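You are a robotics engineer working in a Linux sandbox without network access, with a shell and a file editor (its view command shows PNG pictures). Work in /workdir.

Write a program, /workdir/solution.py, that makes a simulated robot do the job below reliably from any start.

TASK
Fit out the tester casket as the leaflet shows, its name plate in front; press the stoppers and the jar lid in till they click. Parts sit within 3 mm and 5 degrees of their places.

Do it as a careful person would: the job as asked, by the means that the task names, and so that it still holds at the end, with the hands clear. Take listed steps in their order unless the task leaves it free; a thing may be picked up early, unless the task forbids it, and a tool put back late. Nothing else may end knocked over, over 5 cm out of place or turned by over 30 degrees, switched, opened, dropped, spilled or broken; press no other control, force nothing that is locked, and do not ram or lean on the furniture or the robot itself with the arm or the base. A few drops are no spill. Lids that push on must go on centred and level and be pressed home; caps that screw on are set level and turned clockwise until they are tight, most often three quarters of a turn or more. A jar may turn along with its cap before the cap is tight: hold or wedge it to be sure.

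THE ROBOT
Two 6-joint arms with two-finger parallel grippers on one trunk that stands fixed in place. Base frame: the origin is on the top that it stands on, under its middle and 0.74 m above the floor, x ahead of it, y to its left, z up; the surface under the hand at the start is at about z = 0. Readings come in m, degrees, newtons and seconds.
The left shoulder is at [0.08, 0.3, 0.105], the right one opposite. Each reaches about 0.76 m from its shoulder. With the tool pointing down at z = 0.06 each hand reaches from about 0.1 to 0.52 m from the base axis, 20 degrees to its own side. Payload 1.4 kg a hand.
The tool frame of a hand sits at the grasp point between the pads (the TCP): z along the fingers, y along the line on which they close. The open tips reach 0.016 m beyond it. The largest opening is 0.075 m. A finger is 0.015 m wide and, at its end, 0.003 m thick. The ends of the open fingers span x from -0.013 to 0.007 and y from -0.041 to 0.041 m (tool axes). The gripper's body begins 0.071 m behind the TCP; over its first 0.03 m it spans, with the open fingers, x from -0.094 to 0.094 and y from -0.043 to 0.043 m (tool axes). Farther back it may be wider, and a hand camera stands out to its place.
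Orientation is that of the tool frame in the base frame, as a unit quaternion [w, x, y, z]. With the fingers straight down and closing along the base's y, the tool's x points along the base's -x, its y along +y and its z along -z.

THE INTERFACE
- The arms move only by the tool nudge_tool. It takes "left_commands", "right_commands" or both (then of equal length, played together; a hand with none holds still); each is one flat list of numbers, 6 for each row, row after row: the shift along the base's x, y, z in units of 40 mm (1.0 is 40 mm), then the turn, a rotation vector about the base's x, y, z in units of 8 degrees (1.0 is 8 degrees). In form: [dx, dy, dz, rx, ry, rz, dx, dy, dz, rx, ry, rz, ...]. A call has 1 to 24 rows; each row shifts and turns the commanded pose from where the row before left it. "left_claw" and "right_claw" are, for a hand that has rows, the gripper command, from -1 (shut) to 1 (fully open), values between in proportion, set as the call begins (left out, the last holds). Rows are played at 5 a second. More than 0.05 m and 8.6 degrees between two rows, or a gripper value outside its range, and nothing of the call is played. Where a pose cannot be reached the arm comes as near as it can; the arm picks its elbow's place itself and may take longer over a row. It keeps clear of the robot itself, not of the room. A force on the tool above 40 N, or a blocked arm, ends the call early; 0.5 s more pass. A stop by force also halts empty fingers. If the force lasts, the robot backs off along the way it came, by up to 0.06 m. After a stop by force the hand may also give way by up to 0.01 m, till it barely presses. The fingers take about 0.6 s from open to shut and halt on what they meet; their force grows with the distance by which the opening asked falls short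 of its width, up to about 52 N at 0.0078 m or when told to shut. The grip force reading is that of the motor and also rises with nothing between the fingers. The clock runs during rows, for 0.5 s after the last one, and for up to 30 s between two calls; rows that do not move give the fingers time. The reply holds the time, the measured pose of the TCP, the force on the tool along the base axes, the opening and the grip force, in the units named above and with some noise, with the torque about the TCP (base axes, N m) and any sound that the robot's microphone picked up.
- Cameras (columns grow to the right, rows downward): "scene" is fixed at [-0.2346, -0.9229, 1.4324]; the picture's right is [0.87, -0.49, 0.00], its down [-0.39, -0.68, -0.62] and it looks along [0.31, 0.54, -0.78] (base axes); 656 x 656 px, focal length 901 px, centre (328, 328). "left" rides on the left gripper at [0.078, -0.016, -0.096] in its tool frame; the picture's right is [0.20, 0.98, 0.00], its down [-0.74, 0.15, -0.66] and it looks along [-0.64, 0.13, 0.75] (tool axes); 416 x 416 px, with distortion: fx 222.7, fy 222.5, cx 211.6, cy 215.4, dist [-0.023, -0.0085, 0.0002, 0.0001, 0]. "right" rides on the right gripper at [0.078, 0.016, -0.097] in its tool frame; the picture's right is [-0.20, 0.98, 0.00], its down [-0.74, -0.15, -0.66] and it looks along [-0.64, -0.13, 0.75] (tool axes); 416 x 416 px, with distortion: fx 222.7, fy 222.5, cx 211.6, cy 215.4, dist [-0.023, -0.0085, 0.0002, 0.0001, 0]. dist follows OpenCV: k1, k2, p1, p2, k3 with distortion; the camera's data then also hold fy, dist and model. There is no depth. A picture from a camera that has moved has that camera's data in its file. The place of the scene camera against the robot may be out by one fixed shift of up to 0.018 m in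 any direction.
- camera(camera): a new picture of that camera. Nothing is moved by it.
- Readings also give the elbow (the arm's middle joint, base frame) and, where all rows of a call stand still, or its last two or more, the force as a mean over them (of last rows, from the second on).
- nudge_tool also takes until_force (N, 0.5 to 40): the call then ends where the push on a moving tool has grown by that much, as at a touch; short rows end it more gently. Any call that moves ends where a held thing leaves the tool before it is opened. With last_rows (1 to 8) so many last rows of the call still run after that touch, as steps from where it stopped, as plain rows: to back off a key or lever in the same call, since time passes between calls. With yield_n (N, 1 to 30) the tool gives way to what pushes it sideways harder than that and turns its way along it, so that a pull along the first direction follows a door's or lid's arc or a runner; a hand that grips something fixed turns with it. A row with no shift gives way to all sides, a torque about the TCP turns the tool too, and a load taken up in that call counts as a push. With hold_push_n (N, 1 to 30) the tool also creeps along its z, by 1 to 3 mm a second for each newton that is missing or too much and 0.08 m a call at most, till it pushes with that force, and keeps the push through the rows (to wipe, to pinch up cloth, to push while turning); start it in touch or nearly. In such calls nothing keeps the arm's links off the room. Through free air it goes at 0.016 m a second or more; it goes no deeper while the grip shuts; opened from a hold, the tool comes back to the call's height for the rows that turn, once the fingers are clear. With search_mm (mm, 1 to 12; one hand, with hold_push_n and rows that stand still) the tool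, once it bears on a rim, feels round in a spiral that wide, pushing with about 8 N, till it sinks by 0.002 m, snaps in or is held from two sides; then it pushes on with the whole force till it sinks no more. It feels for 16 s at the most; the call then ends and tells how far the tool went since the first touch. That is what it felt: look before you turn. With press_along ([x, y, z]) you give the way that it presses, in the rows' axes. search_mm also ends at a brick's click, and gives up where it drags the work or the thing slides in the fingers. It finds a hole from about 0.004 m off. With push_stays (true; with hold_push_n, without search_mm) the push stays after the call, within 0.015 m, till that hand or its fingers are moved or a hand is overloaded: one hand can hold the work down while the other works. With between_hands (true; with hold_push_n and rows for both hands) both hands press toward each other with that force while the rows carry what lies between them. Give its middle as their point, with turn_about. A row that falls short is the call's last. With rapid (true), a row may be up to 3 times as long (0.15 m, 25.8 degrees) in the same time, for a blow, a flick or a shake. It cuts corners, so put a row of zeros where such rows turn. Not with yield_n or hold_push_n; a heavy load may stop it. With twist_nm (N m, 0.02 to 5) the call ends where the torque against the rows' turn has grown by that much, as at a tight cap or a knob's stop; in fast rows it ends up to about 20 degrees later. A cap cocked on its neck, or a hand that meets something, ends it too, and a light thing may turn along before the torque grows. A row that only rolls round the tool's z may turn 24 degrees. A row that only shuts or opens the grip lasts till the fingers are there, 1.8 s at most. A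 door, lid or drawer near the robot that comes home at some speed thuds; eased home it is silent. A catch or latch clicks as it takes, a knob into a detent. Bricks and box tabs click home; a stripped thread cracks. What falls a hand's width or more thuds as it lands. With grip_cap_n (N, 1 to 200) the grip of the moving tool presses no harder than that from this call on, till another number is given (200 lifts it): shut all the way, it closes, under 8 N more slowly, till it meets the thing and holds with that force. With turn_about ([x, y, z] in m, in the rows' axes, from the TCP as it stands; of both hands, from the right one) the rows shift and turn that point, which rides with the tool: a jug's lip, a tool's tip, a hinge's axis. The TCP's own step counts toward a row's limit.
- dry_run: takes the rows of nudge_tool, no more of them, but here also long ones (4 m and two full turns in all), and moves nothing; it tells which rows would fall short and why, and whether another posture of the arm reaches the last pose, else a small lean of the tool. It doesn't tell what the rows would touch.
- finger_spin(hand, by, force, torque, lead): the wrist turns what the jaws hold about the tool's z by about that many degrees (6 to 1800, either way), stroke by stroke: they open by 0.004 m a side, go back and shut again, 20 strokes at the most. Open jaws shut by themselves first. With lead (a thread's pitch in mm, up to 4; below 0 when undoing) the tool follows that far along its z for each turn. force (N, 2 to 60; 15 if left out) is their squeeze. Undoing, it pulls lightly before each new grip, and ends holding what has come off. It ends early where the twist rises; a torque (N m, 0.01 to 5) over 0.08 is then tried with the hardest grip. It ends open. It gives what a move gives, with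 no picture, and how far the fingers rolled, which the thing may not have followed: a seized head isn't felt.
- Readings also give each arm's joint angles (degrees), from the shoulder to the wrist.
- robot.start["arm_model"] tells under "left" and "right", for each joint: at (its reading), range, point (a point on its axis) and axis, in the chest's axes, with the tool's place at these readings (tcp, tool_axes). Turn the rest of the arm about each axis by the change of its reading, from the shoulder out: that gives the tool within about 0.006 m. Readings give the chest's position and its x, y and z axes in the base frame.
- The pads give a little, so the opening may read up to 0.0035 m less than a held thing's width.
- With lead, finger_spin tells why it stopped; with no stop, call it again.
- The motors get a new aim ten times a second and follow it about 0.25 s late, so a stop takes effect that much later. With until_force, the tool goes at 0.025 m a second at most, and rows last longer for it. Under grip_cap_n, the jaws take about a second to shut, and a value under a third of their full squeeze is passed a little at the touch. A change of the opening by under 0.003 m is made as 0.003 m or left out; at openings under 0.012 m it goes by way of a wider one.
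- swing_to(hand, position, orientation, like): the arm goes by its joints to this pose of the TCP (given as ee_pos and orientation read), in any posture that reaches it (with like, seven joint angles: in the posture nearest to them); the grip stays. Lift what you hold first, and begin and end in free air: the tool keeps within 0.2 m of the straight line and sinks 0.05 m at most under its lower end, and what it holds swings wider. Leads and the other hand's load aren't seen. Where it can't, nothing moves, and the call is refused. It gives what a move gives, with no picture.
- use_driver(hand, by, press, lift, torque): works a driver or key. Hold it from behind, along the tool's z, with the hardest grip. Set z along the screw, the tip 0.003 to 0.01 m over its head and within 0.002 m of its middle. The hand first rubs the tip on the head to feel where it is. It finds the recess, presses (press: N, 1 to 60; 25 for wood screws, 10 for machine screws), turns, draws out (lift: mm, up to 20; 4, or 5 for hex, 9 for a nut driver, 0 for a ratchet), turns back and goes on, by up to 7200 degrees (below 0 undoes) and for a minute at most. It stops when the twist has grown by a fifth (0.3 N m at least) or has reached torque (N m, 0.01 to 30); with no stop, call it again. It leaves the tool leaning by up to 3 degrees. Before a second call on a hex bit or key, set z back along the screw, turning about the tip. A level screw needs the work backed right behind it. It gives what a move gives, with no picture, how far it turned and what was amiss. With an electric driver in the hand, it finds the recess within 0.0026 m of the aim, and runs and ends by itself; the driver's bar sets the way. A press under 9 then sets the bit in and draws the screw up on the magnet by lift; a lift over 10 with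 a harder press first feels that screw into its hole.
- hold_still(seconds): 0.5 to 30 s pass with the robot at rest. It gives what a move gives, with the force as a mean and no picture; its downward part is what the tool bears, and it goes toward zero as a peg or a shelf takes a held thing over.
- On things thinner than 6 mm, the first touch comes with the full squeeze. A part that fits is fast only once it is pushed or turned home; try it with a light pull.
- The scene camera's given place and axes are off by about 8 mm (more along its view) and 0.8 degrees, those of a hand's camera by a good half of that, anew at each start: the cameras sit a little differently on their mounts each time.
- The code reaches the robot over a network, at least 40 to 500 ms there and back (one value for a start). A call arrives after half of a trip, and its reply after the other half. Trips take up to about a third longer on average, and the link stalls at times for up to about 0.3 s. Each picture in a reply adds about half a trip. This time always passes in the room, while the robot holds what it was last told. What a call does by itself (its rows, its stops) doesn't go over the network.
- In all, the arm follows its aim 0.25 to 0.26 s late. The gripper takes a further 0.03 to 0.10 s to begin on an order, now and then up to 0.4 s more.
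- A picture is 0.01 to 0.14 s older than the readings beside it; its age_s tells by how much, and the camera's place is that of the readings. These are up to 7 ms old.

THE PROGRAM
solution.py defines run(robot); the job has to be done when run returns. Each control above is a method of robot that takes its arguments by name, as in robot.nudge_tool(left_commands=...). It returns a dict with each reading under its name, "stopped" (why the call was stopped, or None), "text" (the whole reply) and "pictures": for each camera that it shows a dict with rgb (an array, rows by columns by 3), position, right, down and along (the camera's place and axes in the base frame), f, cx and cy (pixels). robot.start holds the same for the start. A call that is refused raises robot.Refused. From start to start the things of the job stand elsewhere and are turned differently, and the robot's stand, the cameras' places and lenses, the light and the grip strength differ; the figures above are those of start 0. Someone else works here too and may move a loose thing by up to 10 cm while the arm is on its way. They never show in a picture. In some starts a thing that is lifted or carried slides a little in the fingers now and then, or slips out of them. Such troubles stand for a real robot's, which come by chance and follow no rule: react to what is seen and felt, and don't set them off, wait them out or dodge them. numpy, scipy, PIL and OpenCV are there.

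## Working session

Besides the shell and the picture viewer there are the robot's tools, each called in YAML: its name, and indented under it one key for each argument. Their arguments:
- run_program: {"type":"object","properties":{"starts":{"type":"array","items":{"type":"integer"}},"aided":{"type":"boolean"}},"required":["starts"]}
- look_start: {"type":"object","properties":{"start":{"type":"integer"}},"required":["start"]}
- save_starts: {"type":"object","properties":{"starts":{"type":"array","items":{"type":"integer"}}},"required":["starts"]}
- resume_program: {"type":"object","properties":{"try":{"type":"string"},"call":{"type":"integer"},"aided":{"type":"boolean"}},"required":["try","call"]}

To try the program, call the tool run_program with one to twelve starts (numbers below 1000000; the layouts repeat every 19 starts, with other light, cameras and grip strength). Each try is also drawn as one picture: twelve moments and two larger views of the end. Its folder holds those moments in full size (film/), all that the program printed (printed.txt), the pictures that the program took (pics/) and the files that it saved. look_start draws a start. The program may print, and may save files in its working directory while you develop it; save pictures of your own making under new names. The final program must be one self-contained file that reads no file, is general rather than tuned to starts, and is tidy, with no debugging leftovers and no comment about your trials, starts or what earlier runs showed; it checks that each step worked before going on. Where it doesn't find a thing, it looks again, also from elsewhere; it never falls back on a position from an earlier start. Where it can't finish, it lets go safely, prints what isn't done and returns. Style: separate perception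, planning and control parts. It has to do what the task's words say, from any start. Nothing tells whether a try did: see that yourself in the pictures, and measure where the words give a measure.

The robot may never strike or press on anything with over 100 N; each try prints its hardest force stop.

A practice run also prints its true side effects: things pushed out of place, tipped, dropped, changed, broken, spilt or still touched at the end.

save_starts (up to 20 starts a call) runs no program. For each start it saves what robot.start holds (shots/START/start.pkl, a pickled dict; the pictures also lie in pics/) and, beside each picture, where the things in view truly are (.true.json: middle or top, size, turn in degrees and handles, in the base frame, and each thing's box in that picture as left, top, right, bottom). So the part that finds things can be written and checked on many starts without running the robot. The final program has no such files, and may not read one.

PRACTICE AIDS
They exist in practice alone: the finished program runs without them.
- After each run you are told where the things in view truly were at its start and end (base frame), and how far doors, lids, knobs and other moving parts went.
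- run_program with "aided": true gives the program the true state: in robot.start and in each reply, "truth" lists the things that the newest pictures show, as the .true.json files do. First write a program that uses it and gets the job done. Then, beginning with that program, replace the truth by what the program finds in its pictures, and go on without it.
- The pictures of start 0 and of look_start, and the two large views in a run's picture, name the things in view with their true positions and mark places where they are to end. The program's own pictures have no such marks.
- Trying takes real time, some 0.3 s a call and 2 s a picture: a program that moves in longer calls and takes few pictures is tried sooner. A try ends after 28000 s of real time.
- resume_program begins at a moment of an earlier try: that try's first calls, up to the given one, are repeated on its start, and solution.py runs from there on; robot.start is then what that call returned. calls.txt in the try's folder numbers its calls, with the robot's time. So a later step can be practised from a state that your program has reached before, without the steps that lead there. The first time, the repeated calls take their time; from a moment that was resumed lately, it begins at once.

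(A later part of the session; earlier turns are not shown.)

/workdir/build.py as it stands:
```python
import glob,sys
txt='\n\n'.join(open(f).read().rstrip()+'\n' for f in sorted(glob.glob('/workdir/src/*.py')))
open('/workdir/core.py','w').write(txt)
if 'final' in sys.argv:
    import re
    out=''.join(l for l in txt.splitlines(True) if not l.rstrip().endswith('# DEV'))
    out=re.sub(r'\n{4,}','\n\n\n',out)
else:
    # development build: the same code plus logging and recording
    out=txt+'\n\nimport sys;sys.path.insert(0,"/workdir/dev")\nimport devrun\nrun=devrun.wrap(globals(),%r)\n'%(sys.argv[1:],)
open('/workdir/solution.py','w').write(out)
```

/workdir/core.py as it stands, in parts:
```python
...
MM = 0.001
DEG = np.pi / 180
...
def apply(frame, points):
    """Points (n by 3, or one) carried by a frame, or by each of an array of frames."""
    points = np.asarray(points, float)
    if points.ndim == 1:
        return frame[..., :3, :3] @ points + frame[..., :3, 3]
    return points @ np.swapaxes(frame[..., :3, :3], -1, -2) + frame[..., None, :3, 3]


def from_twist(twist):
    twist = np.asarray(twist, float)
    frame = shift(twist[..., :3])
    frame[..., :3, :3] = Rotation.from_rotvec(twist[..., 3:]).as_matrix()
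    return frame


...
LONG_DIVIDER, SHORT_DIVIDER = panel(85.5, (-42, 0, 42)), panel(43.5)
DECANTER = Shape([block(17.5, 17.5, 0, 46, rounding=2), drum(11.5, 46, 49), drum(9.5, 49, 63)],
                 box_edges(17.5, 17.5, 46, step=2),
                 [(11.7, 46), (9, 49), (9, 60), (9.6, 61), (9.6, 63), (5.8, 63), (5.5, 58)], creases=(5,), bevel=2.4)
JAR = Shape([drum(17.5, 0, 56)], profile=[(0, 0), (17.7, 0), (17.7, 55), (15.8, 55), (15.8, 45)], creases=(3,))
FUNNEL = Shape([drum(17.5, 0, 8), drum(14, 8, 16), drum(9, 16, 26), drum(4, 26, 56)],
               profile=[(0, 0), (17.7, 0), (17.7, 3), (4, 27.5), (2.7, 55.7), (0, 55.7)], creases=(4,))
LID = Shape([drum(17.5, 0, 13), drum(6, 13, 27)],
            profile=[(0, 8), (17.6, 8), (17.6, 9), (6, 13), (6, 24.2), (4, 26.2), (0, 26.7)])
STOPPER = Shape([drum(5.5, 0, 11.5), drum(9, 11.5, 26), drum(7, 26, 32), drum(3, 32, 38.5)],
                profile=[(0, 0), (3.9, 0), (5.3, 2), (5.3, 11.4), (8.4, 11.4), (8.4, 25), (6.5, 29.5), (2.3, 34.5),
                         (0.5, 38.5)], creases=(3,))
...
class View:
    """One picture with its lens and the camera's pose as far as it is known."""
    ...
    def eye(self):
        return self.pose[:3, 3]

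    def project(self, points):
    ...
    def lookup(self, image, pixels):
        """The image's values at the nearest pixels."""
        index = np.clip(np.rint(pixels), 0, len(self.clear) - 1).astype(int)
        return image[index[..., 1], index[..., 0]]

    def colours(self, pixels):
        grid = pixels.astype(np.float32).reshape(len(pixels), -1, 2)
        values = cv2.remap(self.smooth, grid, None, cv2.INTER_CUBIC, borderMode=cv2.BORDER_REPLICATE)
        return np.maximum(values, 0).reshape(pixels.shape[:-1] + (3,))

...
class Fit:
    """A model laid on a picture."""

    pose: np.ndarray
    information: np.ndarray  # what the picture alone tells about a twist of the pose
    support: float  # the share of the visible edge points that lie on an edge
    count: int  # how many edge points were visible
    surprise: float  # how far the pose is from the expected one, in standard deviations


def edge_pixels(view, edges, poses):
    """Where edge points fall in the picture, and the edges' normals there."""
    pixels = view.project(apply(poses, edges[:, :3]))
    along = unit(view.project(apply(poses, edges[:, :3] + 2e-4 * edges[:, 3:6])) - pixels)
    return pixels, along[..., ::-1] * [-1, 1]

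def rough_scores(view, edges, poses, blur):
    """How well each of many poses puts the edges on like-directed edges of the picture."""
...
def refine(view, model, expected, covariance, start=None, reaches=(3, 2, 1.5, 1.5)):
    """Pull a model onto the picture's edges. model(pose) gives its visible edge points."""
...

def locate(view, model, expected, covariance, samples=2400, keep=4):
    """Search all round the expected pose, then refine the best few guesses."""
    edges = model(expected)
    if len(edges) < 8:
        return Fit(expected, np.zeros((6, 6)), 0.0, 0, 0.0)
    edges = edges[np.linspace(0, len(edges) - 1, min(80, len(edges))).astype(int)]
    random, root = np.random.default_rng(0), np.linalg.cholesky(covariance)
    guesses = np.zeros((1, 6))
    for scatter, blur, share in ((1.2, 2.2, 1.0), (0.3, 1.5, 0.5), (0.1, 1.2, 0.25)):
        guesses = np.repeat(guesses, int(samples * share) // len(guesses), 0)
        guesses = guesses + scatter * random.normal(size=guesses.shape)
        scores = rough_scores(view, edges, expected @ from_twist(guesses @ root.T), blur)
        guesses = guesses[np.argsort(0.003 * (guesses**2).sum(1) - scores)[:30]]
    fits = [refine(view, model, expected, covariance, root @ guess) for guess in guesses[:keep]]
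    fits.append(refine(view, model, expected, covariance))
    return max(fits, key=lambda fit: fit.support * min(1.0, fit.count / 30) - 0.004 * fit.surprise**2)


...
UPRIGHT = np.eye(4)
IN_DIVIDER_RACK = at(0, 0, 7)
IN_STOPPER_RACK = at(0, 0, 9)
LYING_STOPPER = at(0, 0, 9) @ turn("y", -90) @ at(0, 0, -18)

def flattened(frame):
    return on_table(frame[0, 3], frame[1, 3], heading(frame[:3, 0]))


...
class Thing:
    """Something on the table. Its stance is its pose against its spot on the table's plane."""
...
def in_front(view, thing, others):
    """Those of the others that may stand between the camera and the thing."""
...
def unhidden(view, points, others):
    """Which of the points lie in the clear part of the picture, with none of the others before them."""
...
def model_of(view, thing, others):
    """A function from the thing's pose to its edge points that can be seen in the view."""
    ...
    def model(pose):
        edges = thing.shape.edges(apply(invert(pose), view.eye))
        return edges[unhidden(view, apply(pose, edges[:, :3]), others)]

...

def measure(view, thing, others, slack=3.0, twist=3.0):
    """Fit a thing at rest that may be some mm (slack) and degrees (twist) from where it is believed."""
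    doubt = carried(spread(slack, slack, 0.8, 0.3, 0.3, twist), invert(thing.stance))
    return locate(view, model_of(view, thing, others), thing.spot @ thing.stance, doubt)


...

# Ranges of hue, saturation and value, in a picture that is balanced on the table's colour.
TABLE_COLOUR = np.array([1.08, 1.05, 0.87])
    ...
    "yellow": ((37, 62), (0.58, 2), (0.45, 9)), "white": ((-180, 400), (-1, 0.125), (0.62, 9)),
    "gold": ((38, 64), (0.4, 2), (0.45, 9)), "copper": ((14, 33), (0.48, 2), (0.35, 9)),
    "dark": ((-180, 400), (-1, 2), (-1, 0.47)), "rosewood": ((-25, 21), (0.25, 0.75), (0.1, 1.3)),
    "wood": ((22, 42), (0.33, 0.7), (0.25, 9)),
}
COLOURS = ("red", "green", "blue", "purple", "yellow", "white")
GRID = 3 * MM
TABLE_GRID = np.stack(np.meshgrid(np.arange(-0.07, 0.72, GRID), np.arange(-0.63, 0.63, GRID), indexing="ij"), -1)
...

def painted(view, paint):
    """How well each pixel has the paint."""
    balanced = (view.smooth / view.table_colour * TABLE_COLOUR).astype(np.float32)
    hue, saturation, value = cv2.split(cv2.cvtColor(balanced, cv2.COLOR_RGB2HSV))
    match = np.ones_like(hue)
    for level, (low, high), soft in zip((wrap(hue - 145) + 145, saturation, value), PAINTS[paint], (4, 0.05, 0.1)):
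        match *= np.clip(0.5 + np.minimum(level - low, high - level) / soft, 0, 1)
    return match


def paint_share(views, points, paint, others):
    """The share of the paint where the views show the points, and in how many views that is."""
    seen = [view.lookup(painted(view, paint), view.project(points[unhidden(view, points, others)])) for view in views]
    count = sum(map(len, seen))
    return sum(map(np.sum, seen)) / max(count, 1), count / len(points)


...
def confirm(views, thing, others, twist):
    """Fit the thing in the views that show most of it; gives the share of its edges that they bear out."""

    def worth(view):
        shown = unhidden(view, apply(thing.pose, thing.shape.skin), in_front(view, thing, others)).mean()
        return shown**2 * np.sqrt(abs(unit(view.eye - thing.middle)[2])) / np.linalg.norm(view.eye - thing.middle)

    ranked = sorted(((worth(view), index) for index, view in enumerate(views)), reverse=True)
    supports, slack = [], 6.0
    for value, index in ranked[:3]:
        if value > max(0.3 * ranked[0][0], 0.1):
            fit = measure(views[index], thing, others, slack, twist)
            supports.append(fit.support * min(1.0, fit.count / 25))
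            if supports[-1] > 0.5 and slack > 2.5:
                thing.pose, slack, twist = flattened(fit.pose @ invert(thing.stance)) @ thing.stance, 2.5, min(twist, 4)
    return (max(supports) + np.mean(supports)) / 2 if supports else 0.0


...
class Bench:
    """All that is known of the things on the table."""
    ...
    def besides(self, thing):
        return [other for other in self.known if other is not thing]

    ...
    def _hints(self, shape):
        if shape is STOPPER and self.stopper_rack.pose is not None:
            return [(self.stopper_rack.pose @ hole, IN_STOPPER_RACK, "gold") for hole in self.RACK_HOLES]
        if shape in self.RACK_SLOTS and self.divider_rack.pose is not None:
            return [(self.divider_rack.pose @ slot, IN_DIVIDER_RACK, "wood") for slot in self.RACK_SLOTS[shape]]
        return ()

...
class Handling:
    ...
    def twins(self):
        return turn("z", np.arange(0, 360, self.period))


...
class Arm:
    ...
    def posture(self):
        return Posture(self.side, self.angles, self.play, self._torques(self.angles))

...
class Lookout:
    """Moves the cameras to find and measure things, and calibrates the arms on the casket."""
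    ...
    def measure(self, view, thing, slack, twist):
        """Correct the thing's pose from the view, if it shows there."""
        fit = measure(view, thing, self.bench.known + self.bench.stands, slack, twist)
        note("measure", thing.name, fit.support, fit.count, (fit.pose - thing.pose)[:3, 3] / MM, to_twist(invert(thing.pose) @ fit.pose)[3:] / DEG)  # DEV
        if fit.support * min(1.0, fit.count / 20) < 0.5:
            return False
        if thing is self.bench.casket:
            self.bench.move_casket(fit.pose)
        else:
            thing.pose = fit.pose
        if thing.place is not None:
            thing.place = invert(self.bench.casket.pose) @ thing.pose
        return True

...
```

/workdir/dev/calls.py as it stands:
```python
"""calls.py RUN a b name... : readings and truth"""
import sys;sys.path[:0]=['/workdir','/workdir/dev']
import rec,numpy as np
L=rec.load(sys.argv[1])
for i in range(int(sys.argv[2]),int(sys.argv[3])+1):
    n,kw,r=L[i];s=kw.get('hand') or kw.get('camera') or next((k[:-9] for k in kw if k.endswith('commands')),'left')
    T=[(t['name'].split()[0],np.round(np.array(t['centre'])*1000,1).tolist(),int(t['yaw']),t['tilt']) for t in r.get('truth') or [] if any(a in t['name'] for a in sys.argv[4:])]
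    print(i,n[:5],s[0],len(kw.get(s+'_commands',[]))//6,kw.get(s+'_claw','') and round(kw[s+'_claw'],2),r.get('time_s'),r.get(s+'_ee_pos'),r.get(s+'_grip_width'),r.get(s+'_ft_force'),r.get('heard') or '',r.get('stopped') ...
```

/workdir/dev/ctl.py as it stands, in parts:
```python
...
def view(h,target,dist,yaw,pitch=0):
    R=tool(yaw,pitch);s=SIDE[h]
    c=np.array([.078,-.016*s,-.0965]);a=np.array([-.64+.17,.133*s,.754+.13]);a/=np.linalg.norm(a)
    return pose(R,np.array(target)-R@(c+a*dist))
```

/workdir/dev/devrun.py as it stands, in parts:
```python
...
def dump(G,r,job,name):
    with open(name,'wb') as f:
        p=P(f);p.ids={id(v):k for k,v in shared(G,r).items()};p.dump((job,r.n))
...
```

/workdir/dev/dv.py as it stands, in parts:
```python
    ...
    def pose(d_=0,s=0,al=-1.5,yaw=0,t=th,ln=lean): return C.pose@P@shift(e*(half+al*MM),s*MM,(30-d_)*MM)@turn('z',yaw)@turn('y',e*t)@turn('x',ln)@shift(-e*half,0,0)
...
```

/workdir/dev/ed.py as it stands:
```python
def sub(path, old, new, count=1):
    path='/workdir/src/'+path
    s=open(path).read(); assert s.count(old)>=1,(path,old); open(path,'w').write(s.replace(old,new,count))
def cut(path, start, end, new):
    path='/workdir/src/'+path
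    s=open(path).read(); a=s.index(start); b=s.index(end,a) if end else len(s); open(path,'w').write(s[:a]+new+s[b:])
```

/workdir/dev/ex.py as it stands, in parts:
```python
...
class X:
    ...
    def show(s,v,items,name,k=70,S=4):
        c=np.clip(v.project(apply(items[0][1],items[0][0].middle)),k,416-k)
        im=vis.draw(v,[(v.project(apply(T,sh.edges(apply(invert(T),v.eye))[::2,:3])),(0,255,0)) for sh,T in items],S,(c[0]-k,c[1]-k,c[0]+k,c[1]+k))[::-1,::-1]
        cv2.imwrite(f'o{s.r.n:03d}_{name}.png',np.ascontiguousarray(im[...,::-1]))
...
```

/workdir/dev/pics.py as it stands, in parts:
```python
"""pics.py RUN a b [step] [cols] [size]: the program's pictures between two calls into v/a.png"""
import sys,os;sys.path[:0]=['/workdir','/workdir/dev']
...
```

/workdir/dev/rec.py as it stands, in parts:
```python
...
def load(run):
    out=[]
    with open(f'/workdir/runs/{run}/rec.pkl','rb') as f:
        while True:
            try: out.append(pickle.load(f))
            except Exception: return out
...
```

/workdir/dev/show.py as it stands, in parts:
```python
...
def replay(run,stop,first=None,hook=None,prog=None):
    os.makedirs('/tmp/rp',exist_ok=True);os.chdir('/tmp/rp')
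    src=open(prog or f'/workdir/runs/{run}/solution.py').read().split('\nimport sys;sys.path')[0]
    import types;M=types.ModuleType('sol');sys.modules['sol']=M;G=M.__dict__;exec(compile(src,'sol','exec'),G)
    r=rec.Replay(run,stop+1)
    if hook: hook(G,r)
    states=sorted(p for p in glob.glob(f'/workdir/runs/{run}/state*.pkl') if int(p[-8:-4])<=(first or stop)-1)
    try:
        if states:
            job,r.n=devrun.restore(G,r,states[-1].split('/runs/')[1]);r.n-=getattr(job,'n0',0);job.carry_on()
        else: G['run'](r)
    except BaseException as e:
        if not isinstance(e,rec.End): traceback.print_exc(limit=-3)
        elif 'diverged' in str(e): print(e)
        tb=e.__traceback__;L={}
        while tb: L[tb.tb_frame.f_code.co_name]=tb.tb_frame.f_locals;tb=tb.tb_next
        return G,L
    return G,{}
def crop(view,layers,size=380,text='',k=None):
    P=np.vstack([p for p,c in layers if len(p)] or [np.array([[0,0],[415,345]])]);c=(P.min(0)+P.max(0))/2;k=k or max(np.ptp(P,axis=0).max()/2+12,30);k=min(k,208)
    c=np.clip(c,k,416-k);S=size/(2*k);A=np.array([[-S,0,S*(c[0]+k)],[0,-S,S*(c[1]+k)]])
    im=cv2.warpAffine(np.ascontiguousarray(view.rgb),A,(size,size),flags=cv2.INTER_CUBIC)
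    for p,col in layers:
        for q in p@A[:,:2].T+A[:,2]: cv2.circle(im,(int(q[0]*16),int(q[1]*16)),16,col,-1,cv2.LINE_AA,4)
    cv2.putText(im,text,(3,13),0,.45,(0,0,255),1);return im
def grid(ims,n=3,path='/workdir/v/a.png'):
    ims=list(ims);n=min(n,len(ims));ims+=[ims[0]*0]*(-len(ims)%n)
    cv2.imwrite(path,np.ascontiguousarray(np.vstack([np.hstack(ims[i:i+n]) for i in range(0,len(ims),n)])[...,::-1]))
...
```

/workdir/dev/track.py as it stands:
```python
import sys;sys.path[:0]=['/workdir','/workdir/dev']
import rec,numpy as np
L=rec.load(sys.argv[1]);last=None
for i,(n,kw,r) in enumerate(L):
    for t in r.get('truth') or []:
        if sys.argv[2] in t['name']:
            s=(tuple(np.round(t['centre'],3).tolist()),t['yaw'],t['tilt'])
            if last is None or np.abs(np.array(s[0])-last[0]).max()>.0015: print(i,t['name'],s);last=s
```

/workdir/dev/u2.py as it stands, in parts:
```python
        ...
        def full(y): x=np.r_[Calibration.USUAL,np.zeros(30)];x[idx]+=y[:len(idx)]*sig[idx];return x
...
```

View /workdir/v/a.png

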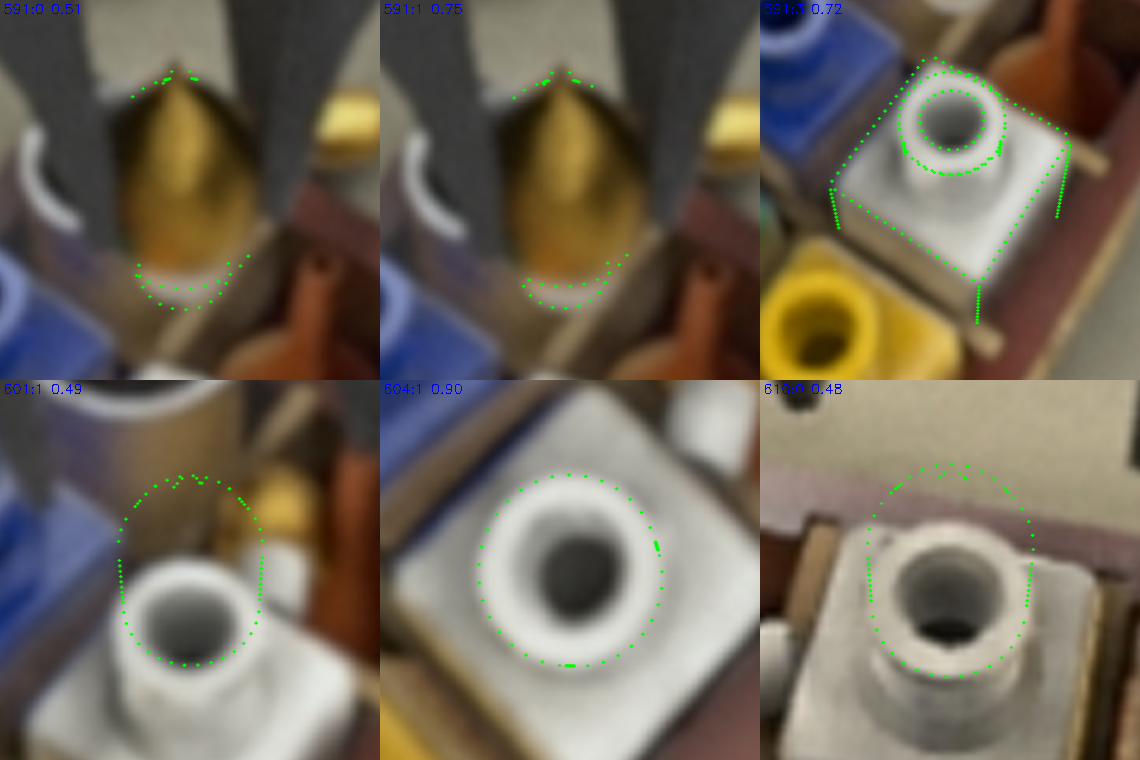

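```bash
cd /workdir; for s in 019_start8 020_start0 020_start1 020_start2 020_start3; do echo $s; awk '/STEP stopper|STEP lid/{f=1} f&&/STEP/{printf "\n"} f&&/ plan .*True/{printf "tilt %s ",$8} f&&/ grip /{g=$4" "$5" "$7" "$8" "$9} f&&/ over /&&g{printf "%s | ",g;g=""} f&&/ entered /{printf "%s %s %s; ",$3,$4,$5}' runs/$s/log.txt | cut -c1-220; done
```

```text
019_start8

tilt 45.00 0.80 0.87 [-1.0 0.0 -0.4 | [0.1 0.3 -4.0]; 
tilt 45.00 0.93 0.94 [1.0 0.0 -0.0 | [-0.3 0.2 -4.2]; 
tilt 45.00 0.81 0.88 [0.4 0.7 -0.2 | [-1.0 -1.5 -2.3]; 
tilt 45.00 0.84 0.87 [0.3 -0.3 0.1 | [-0.7 0.5 -5.0]; 
tilt 45.00 0.81 0.86 [0.9 0.4 -0.2 | [-1.5 -0.7 -4.3]; 
tilt 45.00 1.00 0.88 [-0.5 0.1 0.7 | [-1.1 0.2 -3.6]; 
tilt 0.00 0.82 0.82 [-0.0 -0.0 0.0 | [-0.9 0.9 -4.3]; 
020_start0

tilt 0.00 0.51 0.75 [4.6 0.2 -4.0 | [0.6 -0.3 -5.5]; tilt 45.00 0.65 0.81 [-0.1 -0.2 -0.0 | [-0.7 0.3 -2.8]; 
tilt 45.00 0.76 0.87 [0.1 0.4 -0.1 | [-1.6 0.3 -1.7]; 
tilt 45.00 0.88 0.87 [0.4 0.3 0.1 | [-0.6 -1.5 -3.1]; 
tilt 45.00 1.00 0.41 [2.3 -0.4 0.1 | [-1.2 -0.3 -2.7]; 
tilt 45.00 0.87 0.93 [-0.3 0.1 0.3 | [-0.8 0.2 -3.0]; 
020_start1

tilt 45.00 1.00 0.91 [0.2 0.1 0.1 | [-1.7 0.5 -2.1]; 
tilt 45.00 0.93 0.93 [-0.9 0.2 0.1 | [-1.7 -1.0 -3.8]; 
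tilt 45.00 0.81 0.80 [0.2 0.1 0.1 | [-0.8 -0.9 -5.0]; 
tilt 45.00 0.80 0.81 [0.8 -0.1 0.5 | [-2.2 1.3 -2.5]; 
tilt 45.00 0.87 0.80 [-0.1 0.2 0.2 | [-0.5 -0.3 -4.8]; 
tilt 45.00 0.87 0.87 [-0.0 -0.2 0.4 | [-2.0 0.8 -4.1]; 
tilt 0.00 0.87 0.73 [1.3 -0.2 0.1 | [-0.2 -1.3 -4.7]; 
020_start2

tilt 45.00 0.62 0.56 [-0.2 0.1 -0.0 | [-1.5 0.9 -2.4]; 
tilt 45.00 0.86 1.00 [0.8 -0.1 0.7 | [-0.4 -0.8 -3.1]; 
tilt 45.00 1.00 1.00 [2.1 0.3 -0.1 | [-1.2 -0.7 -4.4]; 
tilt 45.00 0.88 0.78 [-0.0 -0.2 0.3 | [-0.5 1.1 -2.8]; 
tilt 45.00 0.84 1.00 [0.1 -0.3 0.6 | [-1.4 -0.6 -2.0]; 
020_start3

tilt 45.00 0.62 0.86 [-0.4 -0.1 -0.6 | [-0.6 1.3 -3.1]; 
tilt 45.00 0.87 0.87 [0.6 0.1 0.0 | [-1.2 -0.7 -2.8]; 
tilt 45.00 0.87 0.83 [1.1 -0.2 0.2 | [-1.2 0.8 -4.4]; 
tilt 45.00 0.72 0.93 [0.3 -0.4 1.0 | [-1.7 0.6 -2.8]; 
tilt 45.00 0.73 0.82 [0.2 0.2 0.3 | [-0.5 -0.1 -3.5]; 
tilt 45.00 0.81 0.82 [-1.3 -0.3 0.0 | [-1.9 -1.4 -3.4]; 
tilt 0.00 0.80 0.79 [0.6 -0.0 -0.1 | [-0.5 -0.5 -4.3]; 
```

```bash
cd /workdir; grep -B3 -A3 -E "entered" runs/020_start2/log.txt | awk '$1>=300 && $1<=620' | grep -E "grip|entered|over|seated" | cut -c1-130 | head -50; tail -8 runs/020_start2/log.txt | cut -c1-150; grep -E "find stopper|find divider rack|find stopper rack" runs/020_start2/log.txt | head -12
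```

```text
338 grip funnel 0.90 0.98 61 [-0.9 -0.1 1.4 -0.0 0.1 -0.0] |T [0.190 -0.054 0.089] -50 1
342 over [-0.1 -0.0 3.6]
343 entered [0.2 -0.8 -9.5]
344 seated [0.098 -0.522 0.364]
365 grip jar 0.68 0.77 145 [0.1 -0.1 0.3 -0.0 -0.3 0.0] |T [0.232 -0.056 0.089] 126 1
368 over [0.2 0.4 2.9]
369 entered [-0.8 0.8 -7.0]
370 seated [-1.1 0.4 0.3]
390 grip blue decanter 0.70 0.81 175 [1.2 -0.1 0.1 -0.3 0.1 -0.6] |T [0.230 -0.015 0.094] -91 0
393 over [-0.4 -0.1 2.8]
394 entered [-0.3 0.1 -8.0]
395 seated [-0.7 0.6 -1.2]
418 grip green decanter 0.70 0.83 156 [0.2 -0.0 -0.0 0.1 -0.1 -0.3] |T [0.231 0.029 0.092] 3 0
422 over [-1.5 0.5 2.2]
423 entered [-0.8 -0.4 -3.0]
428 over [0.3 -0.1 2.5]
429 entered [-0.2 -0.2 -3.2]
434 over [0.2 -0.7 3.0]
435 entered [0.4 -1.2 -3.3]
440 over [-4.0 -1.1 2.2]
441 entered [-3.2 -1.6 -3.2]
446 over [1.4 1.9 2.8]
447 entered [0.6 1.0 -2.8]
452 over [-0.1 -1.0 2.3]
453 entered [-0.6 -0.7 -3.1]
458 over [-0.7 1.7 1.8]
459 entered [1.0 0.5 -3.4]
464 over [-3.4 0.6 2.0]
465 entered [-3.0 1.1 -3.2]
468 over [-1.5 -1.7 2.6]
469 entered [-1.0 -1.1 -2.9]
474 over [1.8 -1.8 3.8]
475 entered [2.1 -1.0 -4.1]
476 seated [3.4 1.1 -1.3]
500 grip red decanter 0.74 0.89 175 [-1.9 0.3 -1.6 0.3 0.2 -0.8] |T [0.227 0.075 0.089] -2 3
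503 over [0.4 0.1 3.3]
504 entered [-1.4 0.1 -2.1]
509 over [0.3 0.1 2.6]
510 entered [1.1 -0.4 -7.0]
511 seated [0.9 -0.2 -0.9]
532 grip white decanter 0.75 0.76 150 [0.2 -0.0 -0.2 0.0 0.2 -0.8] |T [0.189 -0.013 0.091] -91 0
534 over [-0.1 -0.1 2.8]
535 entered [-0.3 -0.5 -11.0]
536 seated [-0.9 -0.8 -0.4]
557 grip yellow decanter 0.73 0.79 154 [-0.9 -0.2 -0.1 0.3 0.5 -0.5] |T [0.190 0.028 0.091] 89 1
560 over [-0.3 -0.0 2.7]
561 entered [-0.4 0.3 -8.3]
562 seated [-0.259 0.203 0.410]
586 grip purple decanter 0.72 0.75 174 [1.9 -0.5 0.4 -0.0 0.1 -0.6] |T [0.188 0.071 0.091] -178 1
590 over [0.4 0.4 3.0]
969 measure casket 0.94 134 [1.5 -1.8 -0.4] [-0.153 -0.099 -0.059] |T [0.210 0.008 0.021] -90 0
969 measure stopper 0.65 60 [-0.728 -0.319 0.554] [-0.114 -0.204 -0.000] |T [0.188 -0.015 0.079] -14 1;[0.230 -0.012 0.079] -14 1
969 in stopper of the green decanter [2.8 0.1 1.4]
969 STEP stopper of the red decanter (t 1682 cpu 109)
969 TROUBLE no way to carry the stopper
971 TROUBLE no way to carry the stopper
973 TROUBLE no way to carry the stopper
974 TROUBLE no way to carry the stopper
75 find divider rack [0.423 -0.408] 90.05 0.90 0.76
75 find stopper rack [0.286 -0.431] 88.13 0.90 0.89
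75 find stopper [0.227 -0.500] 69.00 0.86 0.85
75 find stopper [0.524 -0.398] -120.30 0.79 0.89
75 find stopper [0.451 -0.208] -119.52 0.79 0.77
75 find stopper [0.320 -0.450] -122.94 0.78 0.74
75 find stopper [0.273 -0.592] -11.64 0.75 0.83
75 find stopper [0.515 -0.193] -85.14 0.69 0.74
75 find stopper [0.227 -0.494] -110.09 0.47 0.57
75 find stopper [0.280 -0.590] 165.30 0.41 0.62
```

```bash
cd /workdir; python3 dev/calls.py 020_start2 421 423 green casket| cut -c1-200;  python3 dev/calls.py 020_start2 429 429 green | cut -c1-200; python3 dev/calls.py 020_start2 474 478 green | cut -c1-200; python3 dev/track.py 020_start2 xx; python3 - <<'E'
import sys;sys.path[:0]=['/workdir','/workdir/dev']
import rec,numpy as np
L=rec.load('020_start2')
for t in L[423][2]['truth']:
    if 'divider' in t['name'] or 'green' in t['name']: print(t)
E
python3 dev/show.py 020_start2 418:0 418:2
```

```text
421 nudge l 3  756.3 [0.2352, 0.0415, 0.1085] 0.0178 [-2.7, 2.9, -2.0]   ('tester', [210.0, 8.0, 21.0], -90, 0) ('green', [229.0, 33.0, 76.0], 4, 1)
422 nudge l 3  757.6 [0.2365, 0.0407, 0.1086] 0.0178 [-1.5, 3.3, -2.8]   ('tester', [210.0, 8.0, 21.0], -90, 0) ('green', [231.0, 32.0, 76.0], 3, 1)
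423 nudge l 8  759.8 [0.2366, 0.0405, 0.1035] 0.0178 [2.6, -4.3, 7.3]   ('tester', [210.0, 8.0, 21.0], -90, 0) ('green', [230.0, 32.0, 71.0], 4, 1)
429 nudge l 8  768.4 [0.2359, 0.0402, 0.1033] 0.0178 [0.7, -1.3, 5.1]   ('green', [230.0, 31.0, 71.0], 4, 1)
474 nudge l 3  833.8 [0.2344, 0.0379, 0.1103] 0.0177 [-0.6, 0.7, -1.6]   ('green', [229.0, 30.0, 77.0], 4, 2)
475 nudge l 8  836.0 [0.2355, 0.038, 0.1023] 0.0177 [2.5, -4.1, 2.6]   ('green', [229.0, 30.0, 70.0], 4, 2)
476 nudge l 9  838.5 [0.238, 0.0377, 0.0745] 0.0177 [-0.7, -1.3, 3.0]   ('green', [231.0, 29.0, 42.0], 4, 2)
477 nudge l 2  839.5 [0.2379, 0.0376, 0.0746] 0.0177 [0.2, -0.7, 0.4]   ('green', [231.0, 29.0, 42.0], 4, 2)
478 nudge l 2 -0.16 840.7 [0.2379, 0.0376, 0.0746] 0.0317 [0.3, -0.7, 1.4]   ('green', [231.0, 30.0, 42.0], 3, 0)
{'name': 'long divider', 'centre': [0.21, 0.008, 0.025], 'size': [0.171, 0.004, 0.03], 'yaw': -90.0, 'tilt': 0, 'foot_top_z': [0.01, 0.04]}
{'name': 'short divider', 'centre': [0.21, 0.008, 0.025], 'size': [0.087, 0.004, 0.03], 'yaw': 0.0, 'tilt': 0, 'foot_top_z': [0.01, 0.04]}
{'name': 'short divider', 'centre': [0.21, 0.05, 0.025], 'size': [0.087, 0.004, 0.03], 'yaw': 0.0, 'tilt': 1, 'foot_top_z': [0.01, 0.04]}
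{'name': 'short divider', 'centre': [0.21, -0.034, 0.025], 'size': [0.087, 0.004, 0.03], 'yaw': 1.0, 'tilt': 0, 'foot_top_z': [0.01, 0.04]}
{'name': 'green decanter', 'centre': [0.23, 0.032, 0.071], 'size': [0.035, 0.035, 0.063], 'yaw': 4.0, 'tilt': 1, 'foot_top_z': [0.039, 0.103]}
```

View /workdir/v/a.png

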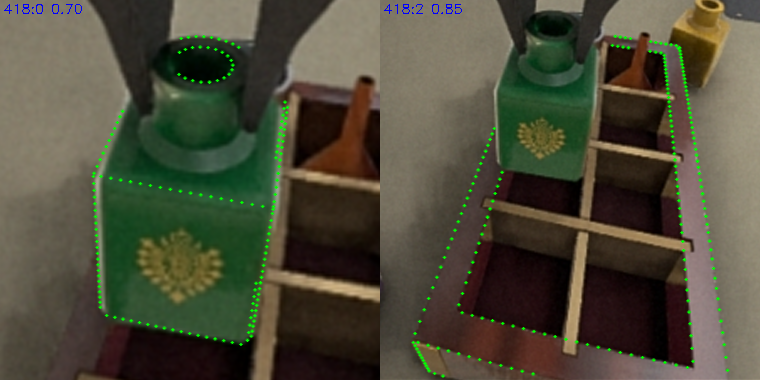

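```bash
cd /workdir
cat > dev/mdump.py <<'E'
"""mdump.py RUN... : replay runs and store every Lookout.measure / measure_grip case in /workdir/bench/RUN.pkl"""
import sys,os,pickle,glob;sys.path[:0]=['/workdir','/workdir/dev']
import numpy as np,rec,show,devrun,types
def run_one(run):
    os.makedirs('/workdir/bench',exist_ok=True);out=[]
    def hook(G,r):
        def pack(kind,self,view,thing,**k):
            T=lambda t:(t.name,t.pose.copy(),t.stance.copy(),t.place is not None)
            pic=next((i for i in range(r.n,0,-1) if r.log[i][0]=='camera'))
            out.append(dict(kind=kind,run=run,n=r.n,pic=r.log[pic][2]['pictures'][view.posture.side],pose=view.pose.copy(),clear=np.packbits(view.clear),colour=view.table_colour,thing=T(thing),others=[T(o) for o in self.bench.besides(thing)+self.bench.stands],truth=r.log[pic][2].get('truth'),**k))
        L=G['Lookout'];m,g=L.measure,L.measure_grip
        def measure(self,view,thing,slack,twist,*a,**k): pack('rest',self,view,thing,slack=slack,twist=twist);return m(self,view,thing,slack,twist,*a,**k)
        def grip(self,view):
            h=self.rig.hold;pack('held',self,view,h.thing,tool=self.rig.arm.tool,closed_on=h.closed_on,pinch=h.move.grasp.pinch,was=h.thing_was@h.move.twins[0]);return g(self,view)
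        L.measure,L.measure_grip=measure,grip
    states=sorted(glob.glob(f'/workdir/runs/{run}/state*.pkl'))
    show.replay(run,10**6,int(states[1][-8:-4])+1,hook)
    pickle.dump(out,open(f'/workdir/bench/{run}.pkl','wb'));print(run,len(out),out[-1]['n'])
for run in sys.argv[1:]: run_one(run)
E
export OMP_NUM_THREADS=1; (python3 dev/mdump.py 020_start0 020_start1 020_start5 & python3 dev/mdump.py 020_start2 020_start3 020_start4; wait) 2>&1 | grep -v Stopped
```

```text
020_start2 148 969
diverged at 1027: nudge_tool vs camera
020_start3 166 1024
020_start4 62 433
020_start0 157 1045
diverged at 1029: nudge_tool vs camera
020_start1 165 1026
020_start5 107 1310
```

```bash
cd /workdir; cat > dev/bl.py <<'E'
"""helpers to load benchmark cases with the current core"""
import sys,glob,pickle;sys.path[:0]=['/workdir','/workdir/dev']
import numpy as np,cv2
from core import *
import core,show
np.set_printoptions(precision=2,suppress=True,linewidth=200)
B=Bench();SH={t.name:t.shape for t in B.things+B.stands}
def thing(t):
    st=next((s for s in(UPRIGHT,IN_DIVIDER_RACK,IN_STOPPER_RACK,LYING_STOPPER) if np.allclose(s,t[2])),t[2])
    return Thing(t[0],SH[t[0]],t[1].copy(),st,np.eye(4) if t[3] else None)
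def cases(kind='rest',name='',runs='*'):
    for f in sorted(glob.glob(f'/workdir/bench/{runs}.pkl')):
        for c in pickle.load(open(f,'rb')):
            if c['kind']==kind and name in c['thing'][0]: yield c
def load(c):
    v=View(dict(c['pic'],rgb=cv2.imdecode(c['pic']['rgb'],1)));v.pose=c['pose'];v.clear=np.unpackbits(c['clear']).reshape(416,416)>0;v.table_colour=c['colour']
    return v,thing(c['thing']),[thing(o) for o in c['others']]
TN={'jar':'oudh jar','funnel':'copper funnel','stopper':'decanter stopper','casket':'tester casket'}
def truth(c,t,pose):
    m=apply(pose,[0,0,.017] if t.shape is STOPPER else t.shape.middle)
    T=[x for x in c['truth'] or [] if x['name']==TN.get(t.name,t.name)]
    if not T: return None
    x=min(T,key=lambda x:np.linalg.norm(m-x['centre']));d=(m-x['centre'])/MM
    return (d,x) if np.linalg.norm(d)<15 else None
def hsv(v,px): return cv2.cvtColor((v.lookup(v.smooth,px)/v.table_colour*TABLE_COLOUR).astype(np.float32)[None],cv2.COLOR_RGB2HSV)[0]
E
cat > /tmp/a.py <<'E'
import sys;sys.path[:0]=['/workdir/dev']
from bl import *
import collections
D=collections.defaultdict(list)
for c in cases('rest','divider'):
    v,t,o=load(c);f=measure(v,t,o,c['slack'],c['twist'])
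    if f.support<.7: continue
    h=t.shape.blocks[0,3]*.9;p=apply(f.pose,np.c_[np.linspace(-h,h,20),np.zeros(20),np.full(20,.03)]);p=p[unhidden(v,p,in_front(v,t,o))]
    D[c['run'],'top'].append(hsv(v,v.project(p)))
    r=[x for x in o if x.name=='divider rack'][0];p=apply(r.pose,[(x*MM,y*MM,.018) for x in range(-90,91,15) for y in(-24,24)]);p=p[unhidden(v,p,[x for x in o if x is not r])]
    if len(p): D[c['run'],'rack'].append(hsv(v,v.project(p)))
for k,x in D.items(): x=np.vstack(x);print(k,len(x),*np.percentile(x,[10,50,90],axis=0).T)
for c in cases('rest','stopper'):
    v,t,o=load(c);f=measure(v,t,o,c['slack'],c['twist'])
    if f.support<.7: continue
    p=apply(f.pose,[(x*MM,y*MM,z*MM) for x,y in((0,0),(5,0),(-5,0),(0,5),(0,-5)) for z in(16,20,24)]);p=p[unhidden(v,p,in_front(v,t,o))]
    if len(p): D[c['run'],'st',t.place is not None].append(hsv(v,v.project(p)))
for k,x in D.items():
    if 'st' in k: x=np.vstack(x);print(k,len(x),*np.percentile(x,[10,50,90],axis=0).T)
E
python3 /tmp/a.py
```

```text
('020_start0', 'top') 155 [32.69 38.78 40.3 ] [0.39 0.42 0.47] [0.39 1.13 1.43]
('020_start0', 'rack') 100 [27.55 28.7  29.95] [0.34 0.39 0.45] [0.68 0.75 0.84]
('020_start1', 'top') 237 [37.   39.19 40.85] [0.39 0.42 0.46] [1.   1.3  1.56]
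('020_start1', 'rack') 225 [27.12 29.03 31.1 ] [0.34 0.4  0.46] [0.63 0.76 0.93]
('020_start2', 'top') 200 [37.95 39.58 40.59] [0.39 0.42 0.47] [1.02 1.21 1.4 ]
('020_start2', 'rack') 169 [27.29 29.   30.24] [0.31 0.35 0.42] [0.46 0.64 0.94]
('020_start3', 'top') 200 [37.86 39.68 40.82] [0.38 0.41 0.45] [1.03 1.29 1.49]
('020_start3', 'rack') 162 [27.81 28.93 29.77] [0.33 0.39 0.45] [0.65 0.79 0.96]
('020_start4', 'top') 240 [37.69 39.6  41.27] [0.39 0.43 0.48] [0.94 1.18 1.37]
('020_start4', 'rack') 181 [26.29 28.77 30.77] [0.36 0.41 0.46] [0.59 0.69 0.86]
('020_start5', 'top') 1308 [16.7  25.4  37.51] [0.42 0.69 0.92] [0.03 0.06 0.98]
('020_start5', 'rack') 1351 [27.13 28.14 29.27] [0.3  0.37 0.4 ] [0.46 0.57 0.69]
('020_start0', 'st', False) 300 [40.01 42.86 50.61] [0.47 0.67 0.75] [0.79 1.16 1.7 ]
('020_start0', 'st', True) 180 [35.32 39.6  42.55] [0.65 0.74 0.81] [0.71 0.9  1.06]
('020_start1', 'st', False) 345 [40.29 42.25 48.14] [0.56 0.67 0.74] [0.89 1.25 1.91]
('020_start1', 'st', True) 240 [36.95 39.68 41.35] [0.68 0.74 0.79] [0.8  0.96 1.13]
('020_start2', 'st', False) 270 [41.13 43.28 46.24] [0.58 0.67 0.74] [0.85 1.2  1.58]
('020_start2', 'st', True) 165 [36.8  40.56 42.58] [0.68 0.74 0.82] [0.68 0.89 1.15]
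('020_start3', 'st', False) 345 [41.03 43.33 51.92] [0.53 0.67 0.75] [0.89 1.22 1.58]
('020_start3', 'st', True) 165 [37.02 39.76 41.92] [0.69 0.75 0.82] [0.78 0.95 1.11]
('020_start5', 'st', False) 60 [41.15 42.72 53.02] [0.37 0.68 0.77] [0.86 1.29 1.79]
```

```bash
cd /workdir; cat > /tmp/e.py <<'E'
import sys;sys.path.insert(0,'/workdir/dev')
from ed import *
# --- vision: tint in locate
sub('c_vision.py','''    surprise: float  # how far the pose is from the expected one, in standard deviations
''','''    surprise: float  # how far the pose is from the expected one, in standard deviations
    tint: float = 1.0  # how well the colours inside the edges are the thing's

    @property
    def merit(self):
        """Near 1 for a thing that is plainly there, under 0.5 for one that is not."""
        return self.support * min(1.0, self.count / 22) * min(1.0, self.tint / 0.4)
''')
cut('c_vision.py','def locate(',None,'''def locate(view, model, expected, covariance, tint=None, samples=2400, keep=4):
    """Search all round the expected pose, then refine the best few guesses. tint(poses) rates their colours."""
    edges = model(expected)
    if len(edges) < 8:
        return Fit(expected, np.zeros((6, 6)), 0.0, 0, 0.0)
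    edges = edges[np.linspace(0, len(edges) - 1, min(80, len(edges))).astype(int)]
    random, root = np.random.default_rng(0), np.linalg.cholesky(covariance)
    guesses = np.zeros((1, 6))
    for scatter, blur, share in ((1.2, 2.2, 1.0), (0.3, 1.5, 0.5), (0.1, 1.2, 0.25)):
        guesses = np.repeat(guesses, int(samples * share) // len(guesses), 0)
        guesses = guesses + scatter * random.normal(size=guesses.shape)
        poses = expected @ from_twist(guesses @ root.T)
        scores = rough_scores(view, edges, poses, blur) + (0.4 * tint(poses) if tint else 0)
        guesses = guesses[np.argsort(0.003 * (guesses**2).sum(1) - scores)[:30]]
    fits = [refine(view, model, expected, covariance, start) for start in [*(guesses[:keep] @ root.T), None]]
    for fit in fits if tint else ():
        fit.tint = tint(fit.pose)
    return max(fits, key=lambda fit: fit.support * min(1.0, fit.count / 30) + 0.4 * fit.tint - 0.004 * fit.surprise**2)
''')
# --- paints move before measuring
s=open('/workdir/src/f_find.py').read()
a=s.index('# Ranges of hue');b=s.index('GRID = 3 * MM');paints=s[a:b]
c=s.index('def painted(');d=s.index('def paint_share(');painted=s[c:d]
open('/workdir/src/f_find.py','w').write(s[:a]+s[b:c]+s[d:])
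paints=paints.replace('"gold": ((38, 64), (0.4, 2), (0.45, 9))','"gold": ((35, 64), (0.5, 2), (0.4, 9))').replace('(0.25, 9)),\n}','(0.25, 9)), "pale": ((33, 46), (0.3, 0.58), (0.6, 9)),\n}')
sub('e_bench.py','''

def flattened(''','\n'+paints+'''

def rings(*circles):
    """Points round circles that are given as (radius, z) in mm."""
    return np.array([(radius * np.cos(angle), radius * np.sin(angle), z)
                     for radius, z in circles for angle in np.arange(45, 405, 45) * DEG]) * MM


def lattice(xs, ys, zs):
    return np.array(list(itertools.product(xs, ys, zs)), float) * MM


# Points just inside a part that show its paint (None is the colour in its name).
MARKS = {
    LONG_DIVIDER: [("pale", lattice(range(-78, 79, 12), [0], [29.5]))],
    SHORT_DIVIDER: [("pale", lattice(range(-39, 40, 6), [0], [29.5]))],
    DECANTER: [(None, np.vstack([lattice((-14, 0, 14), (-14, 0, 14), (4, 23, 42)), rings((7, 53), (7.5, 61))]))],
    JAR: [("dark", rings((5, 54), (11, 54)))],
    FUNNEL: [("copper", np.vstack([rings((15, 2), (9, 13), (3, 25)), lattice([0], [0], range(30, 55, 3))]))],
    LID: [("white", rings((15, 8.5), (9, 10), (3.5, 22)))],
    STOPPER: [("gold", rings((6.5, 13.5), (6.5, 23), (2.5, 31))), ("white", rings((2.5, 3)))],
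}


def flattened(''')
sub('e_bench.py','''def measure(view, thing''',painted+'''def tint_of(view, thing, others):
    """A function from poses near the thing's own to the share of its visible marks that show their paint."""
    marks = [(painted(view, paint or thing.name.split()[0]),
              points[unhidden(view, apply(thing.pose, points), in_front(view, thing, others))])
             for paint, points in MARKS.get(thing.shape, ())]

    def tint(poses):
        total = sum(view.lookup(paint, view.project(apply(poses, points))).sum(-1) for paint, points in marks)
        return (total + 0.5) / (sum(len(points) for _, points in marks) + 1)

    return tint


def measure(view, thing''')
sub('e_bench.py','thing.spot @ thing.stance, doubt)','thing.spot @ thing.stance, doubt, tint_of(view, thing, others))')
sub('f_find.py','supports.append(fit.support * min(1.0, fit.count / 25))','supports.append(fit.merit)')
sub('f_find.py','IN_DIVIDER_RACK, "wood")','IN_DIVIDER_RACK, "pale")')
sub('n_rig.py','if fit.support * min(1.0, fit.count / 20) < 0.5:','if fit.merit < 0.5:')
sub('n_rig.py','fit.support, fit.count, (fit.pose - thing.pose)','fit.support, fit.tint, fit.count, (fit.pose - thing.pose)')
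E
cp core.py /tmp/core_old.py; python3 /tmp/e.py; python3 build.py
cat > dev/mb.py <<'E'
"""mb.py [name] [runs]: benchmark of measure against the truth"""
import sys;sys.path[:0]=['/workdir/dev']
from bl import *
import collections,os
if os.path.exists('/workdir/v/a.png'): os.remove('/workdir/v/a.png')
D=collections.defaultdict(list);ims=[]
for c in cases('rest',*sys.argv[1:]):
    if c['run']=='020_start5' and c['n']>310: continue
    v,t,o=load(c);f=measure(v,t,o,c['slack'],c['twist']);T=truth(c,t,f.pose)
    e=np.linalg.norm(T[0][:2]) if T else np.nan
    D[t.name.split()[-1] if 'white' not in t.name else 'white',t.place is not None].append((f.support,f.tint,f.merit,e))
    if f.merit<.56 or e>3.3:
        print(c['run'],c['n'],t.name,'%.2f %.2f %d'%(f.support,f.tint,f.count),T and T[0])
        E=model_of(v,t,o)(f.pose)[:,:3];ims.append(show.crop(v,[(v.project(apply(f.pose,E)),(0,255,0))],240,f"{c['run'][-2:]} {c['n']}"))
for k,x in D.items(): x=np.array(x);print(k,len(x),'sup',np.percentile(x[:,0],[0,10,50]),'tint',np.percentile(x[:,1],[0,10,50]),'err',np.nanpercentile(x[:,3],[50,90,100]))
if ims: show.grid(ims[:20],5)
E
python3 dev/mb.py 2>&1 | grep -v Warn
```

```text
  return _nanquantile_unchecked(
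020_start0 535 purple decanter 0.00 0.01 145 None
020_start0 601 stopper 0.49 0.33 61 None
020_start0 604 stopper 0.90 0.02 51 None
020_start0 610 stopper 0.48 0.02 61 None
020_start1 940 red decanter 0.67 0.70 86 [ 1.6   2.98 -0.34]
020_start2 127 casket 0.04 0.50 218 None
020_start3 628 yellow decanter 0.68 0.25 102 [-0.66  0.94 -0.41]
020_start3 940 red decanter 0.53 0.73 101 [-0.18  1.71 -0.27]
020_start5 238 short divider 0.56 0.68 39 [ 0.88  6.85 -0.21]
020_start5 308 short divider 0.57 0.97 88 [-3.84  0.1   0.65]
('decanter', False) 57 sup [0.   0.62 0.7 ] tint [0.01 0.77 0.92] err [1.17 1.85 2.59]
('white', False) 14 sup [0.65 0.69 0.79] tint [0.53 0.75 0.89] err [0.94 2.37 2.88]
('stopper', False) 94 sup [0.57 0.73 0.81] tint [0.55 0.74 0.92] err [1.19 1.91 2.75]
('casket', False) 209 sup [0.04 0.78 0.87] tint [0.5 0.5 0.5] err [0.84 1.66 2.91]
('divider', False) 50 sup [0.56 0.64 0.86] tint [0.68 0.89 0.97] err [1.   1.78 6.91]
('divider', True) 23 sup [0.8  0.83 0.95] tint [0.83 0.9  0.97] err [0.84 1.74 1.96]
('funnel', False) 10 sup [0.6  0.67 0.86] tint [0.6  0.68 0.82] err [1.22 1.76 1.92]
('funnel', True) 5 sup [0.73 0.75 0.8 ] tint [0.56 0.67 0.85] err [0.84 1.64 1.75]
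('jar', False) 10 sup [0.7  0.71 0.92] tint [0.62 0.74 0.97] err [0.85 1.32 2.03]
('jar', True) 7 sup [0.82 0.83 0.92] tint [0.84 0.89 0.96] err [1.2  1.4  1.51]
('decanter', True) 41 sup [0.53 0.65 0.74] tint [0.25 0.47 0.85] err [1.24 2.47 3.38]
('white', True) 9 sup [0.71 0.72 0.75] tint [0.8  0.8  0.84] err [0.88 1.13 1.29]
('stopper', True) 69 sup [0.48 0.63 0.75] tint [0.02 0.67 0.8 ] err [1.26 2.44 2.72]
('lid', False) 4 sup [0.75 0.77 0.85] tint [0.91 0.92 0.94] err [nan nan nan]
('lid', True) 6 sup [0.78 0.78 0.83] tint [0.8  0.81 0.97] err [nan nan nan]
```

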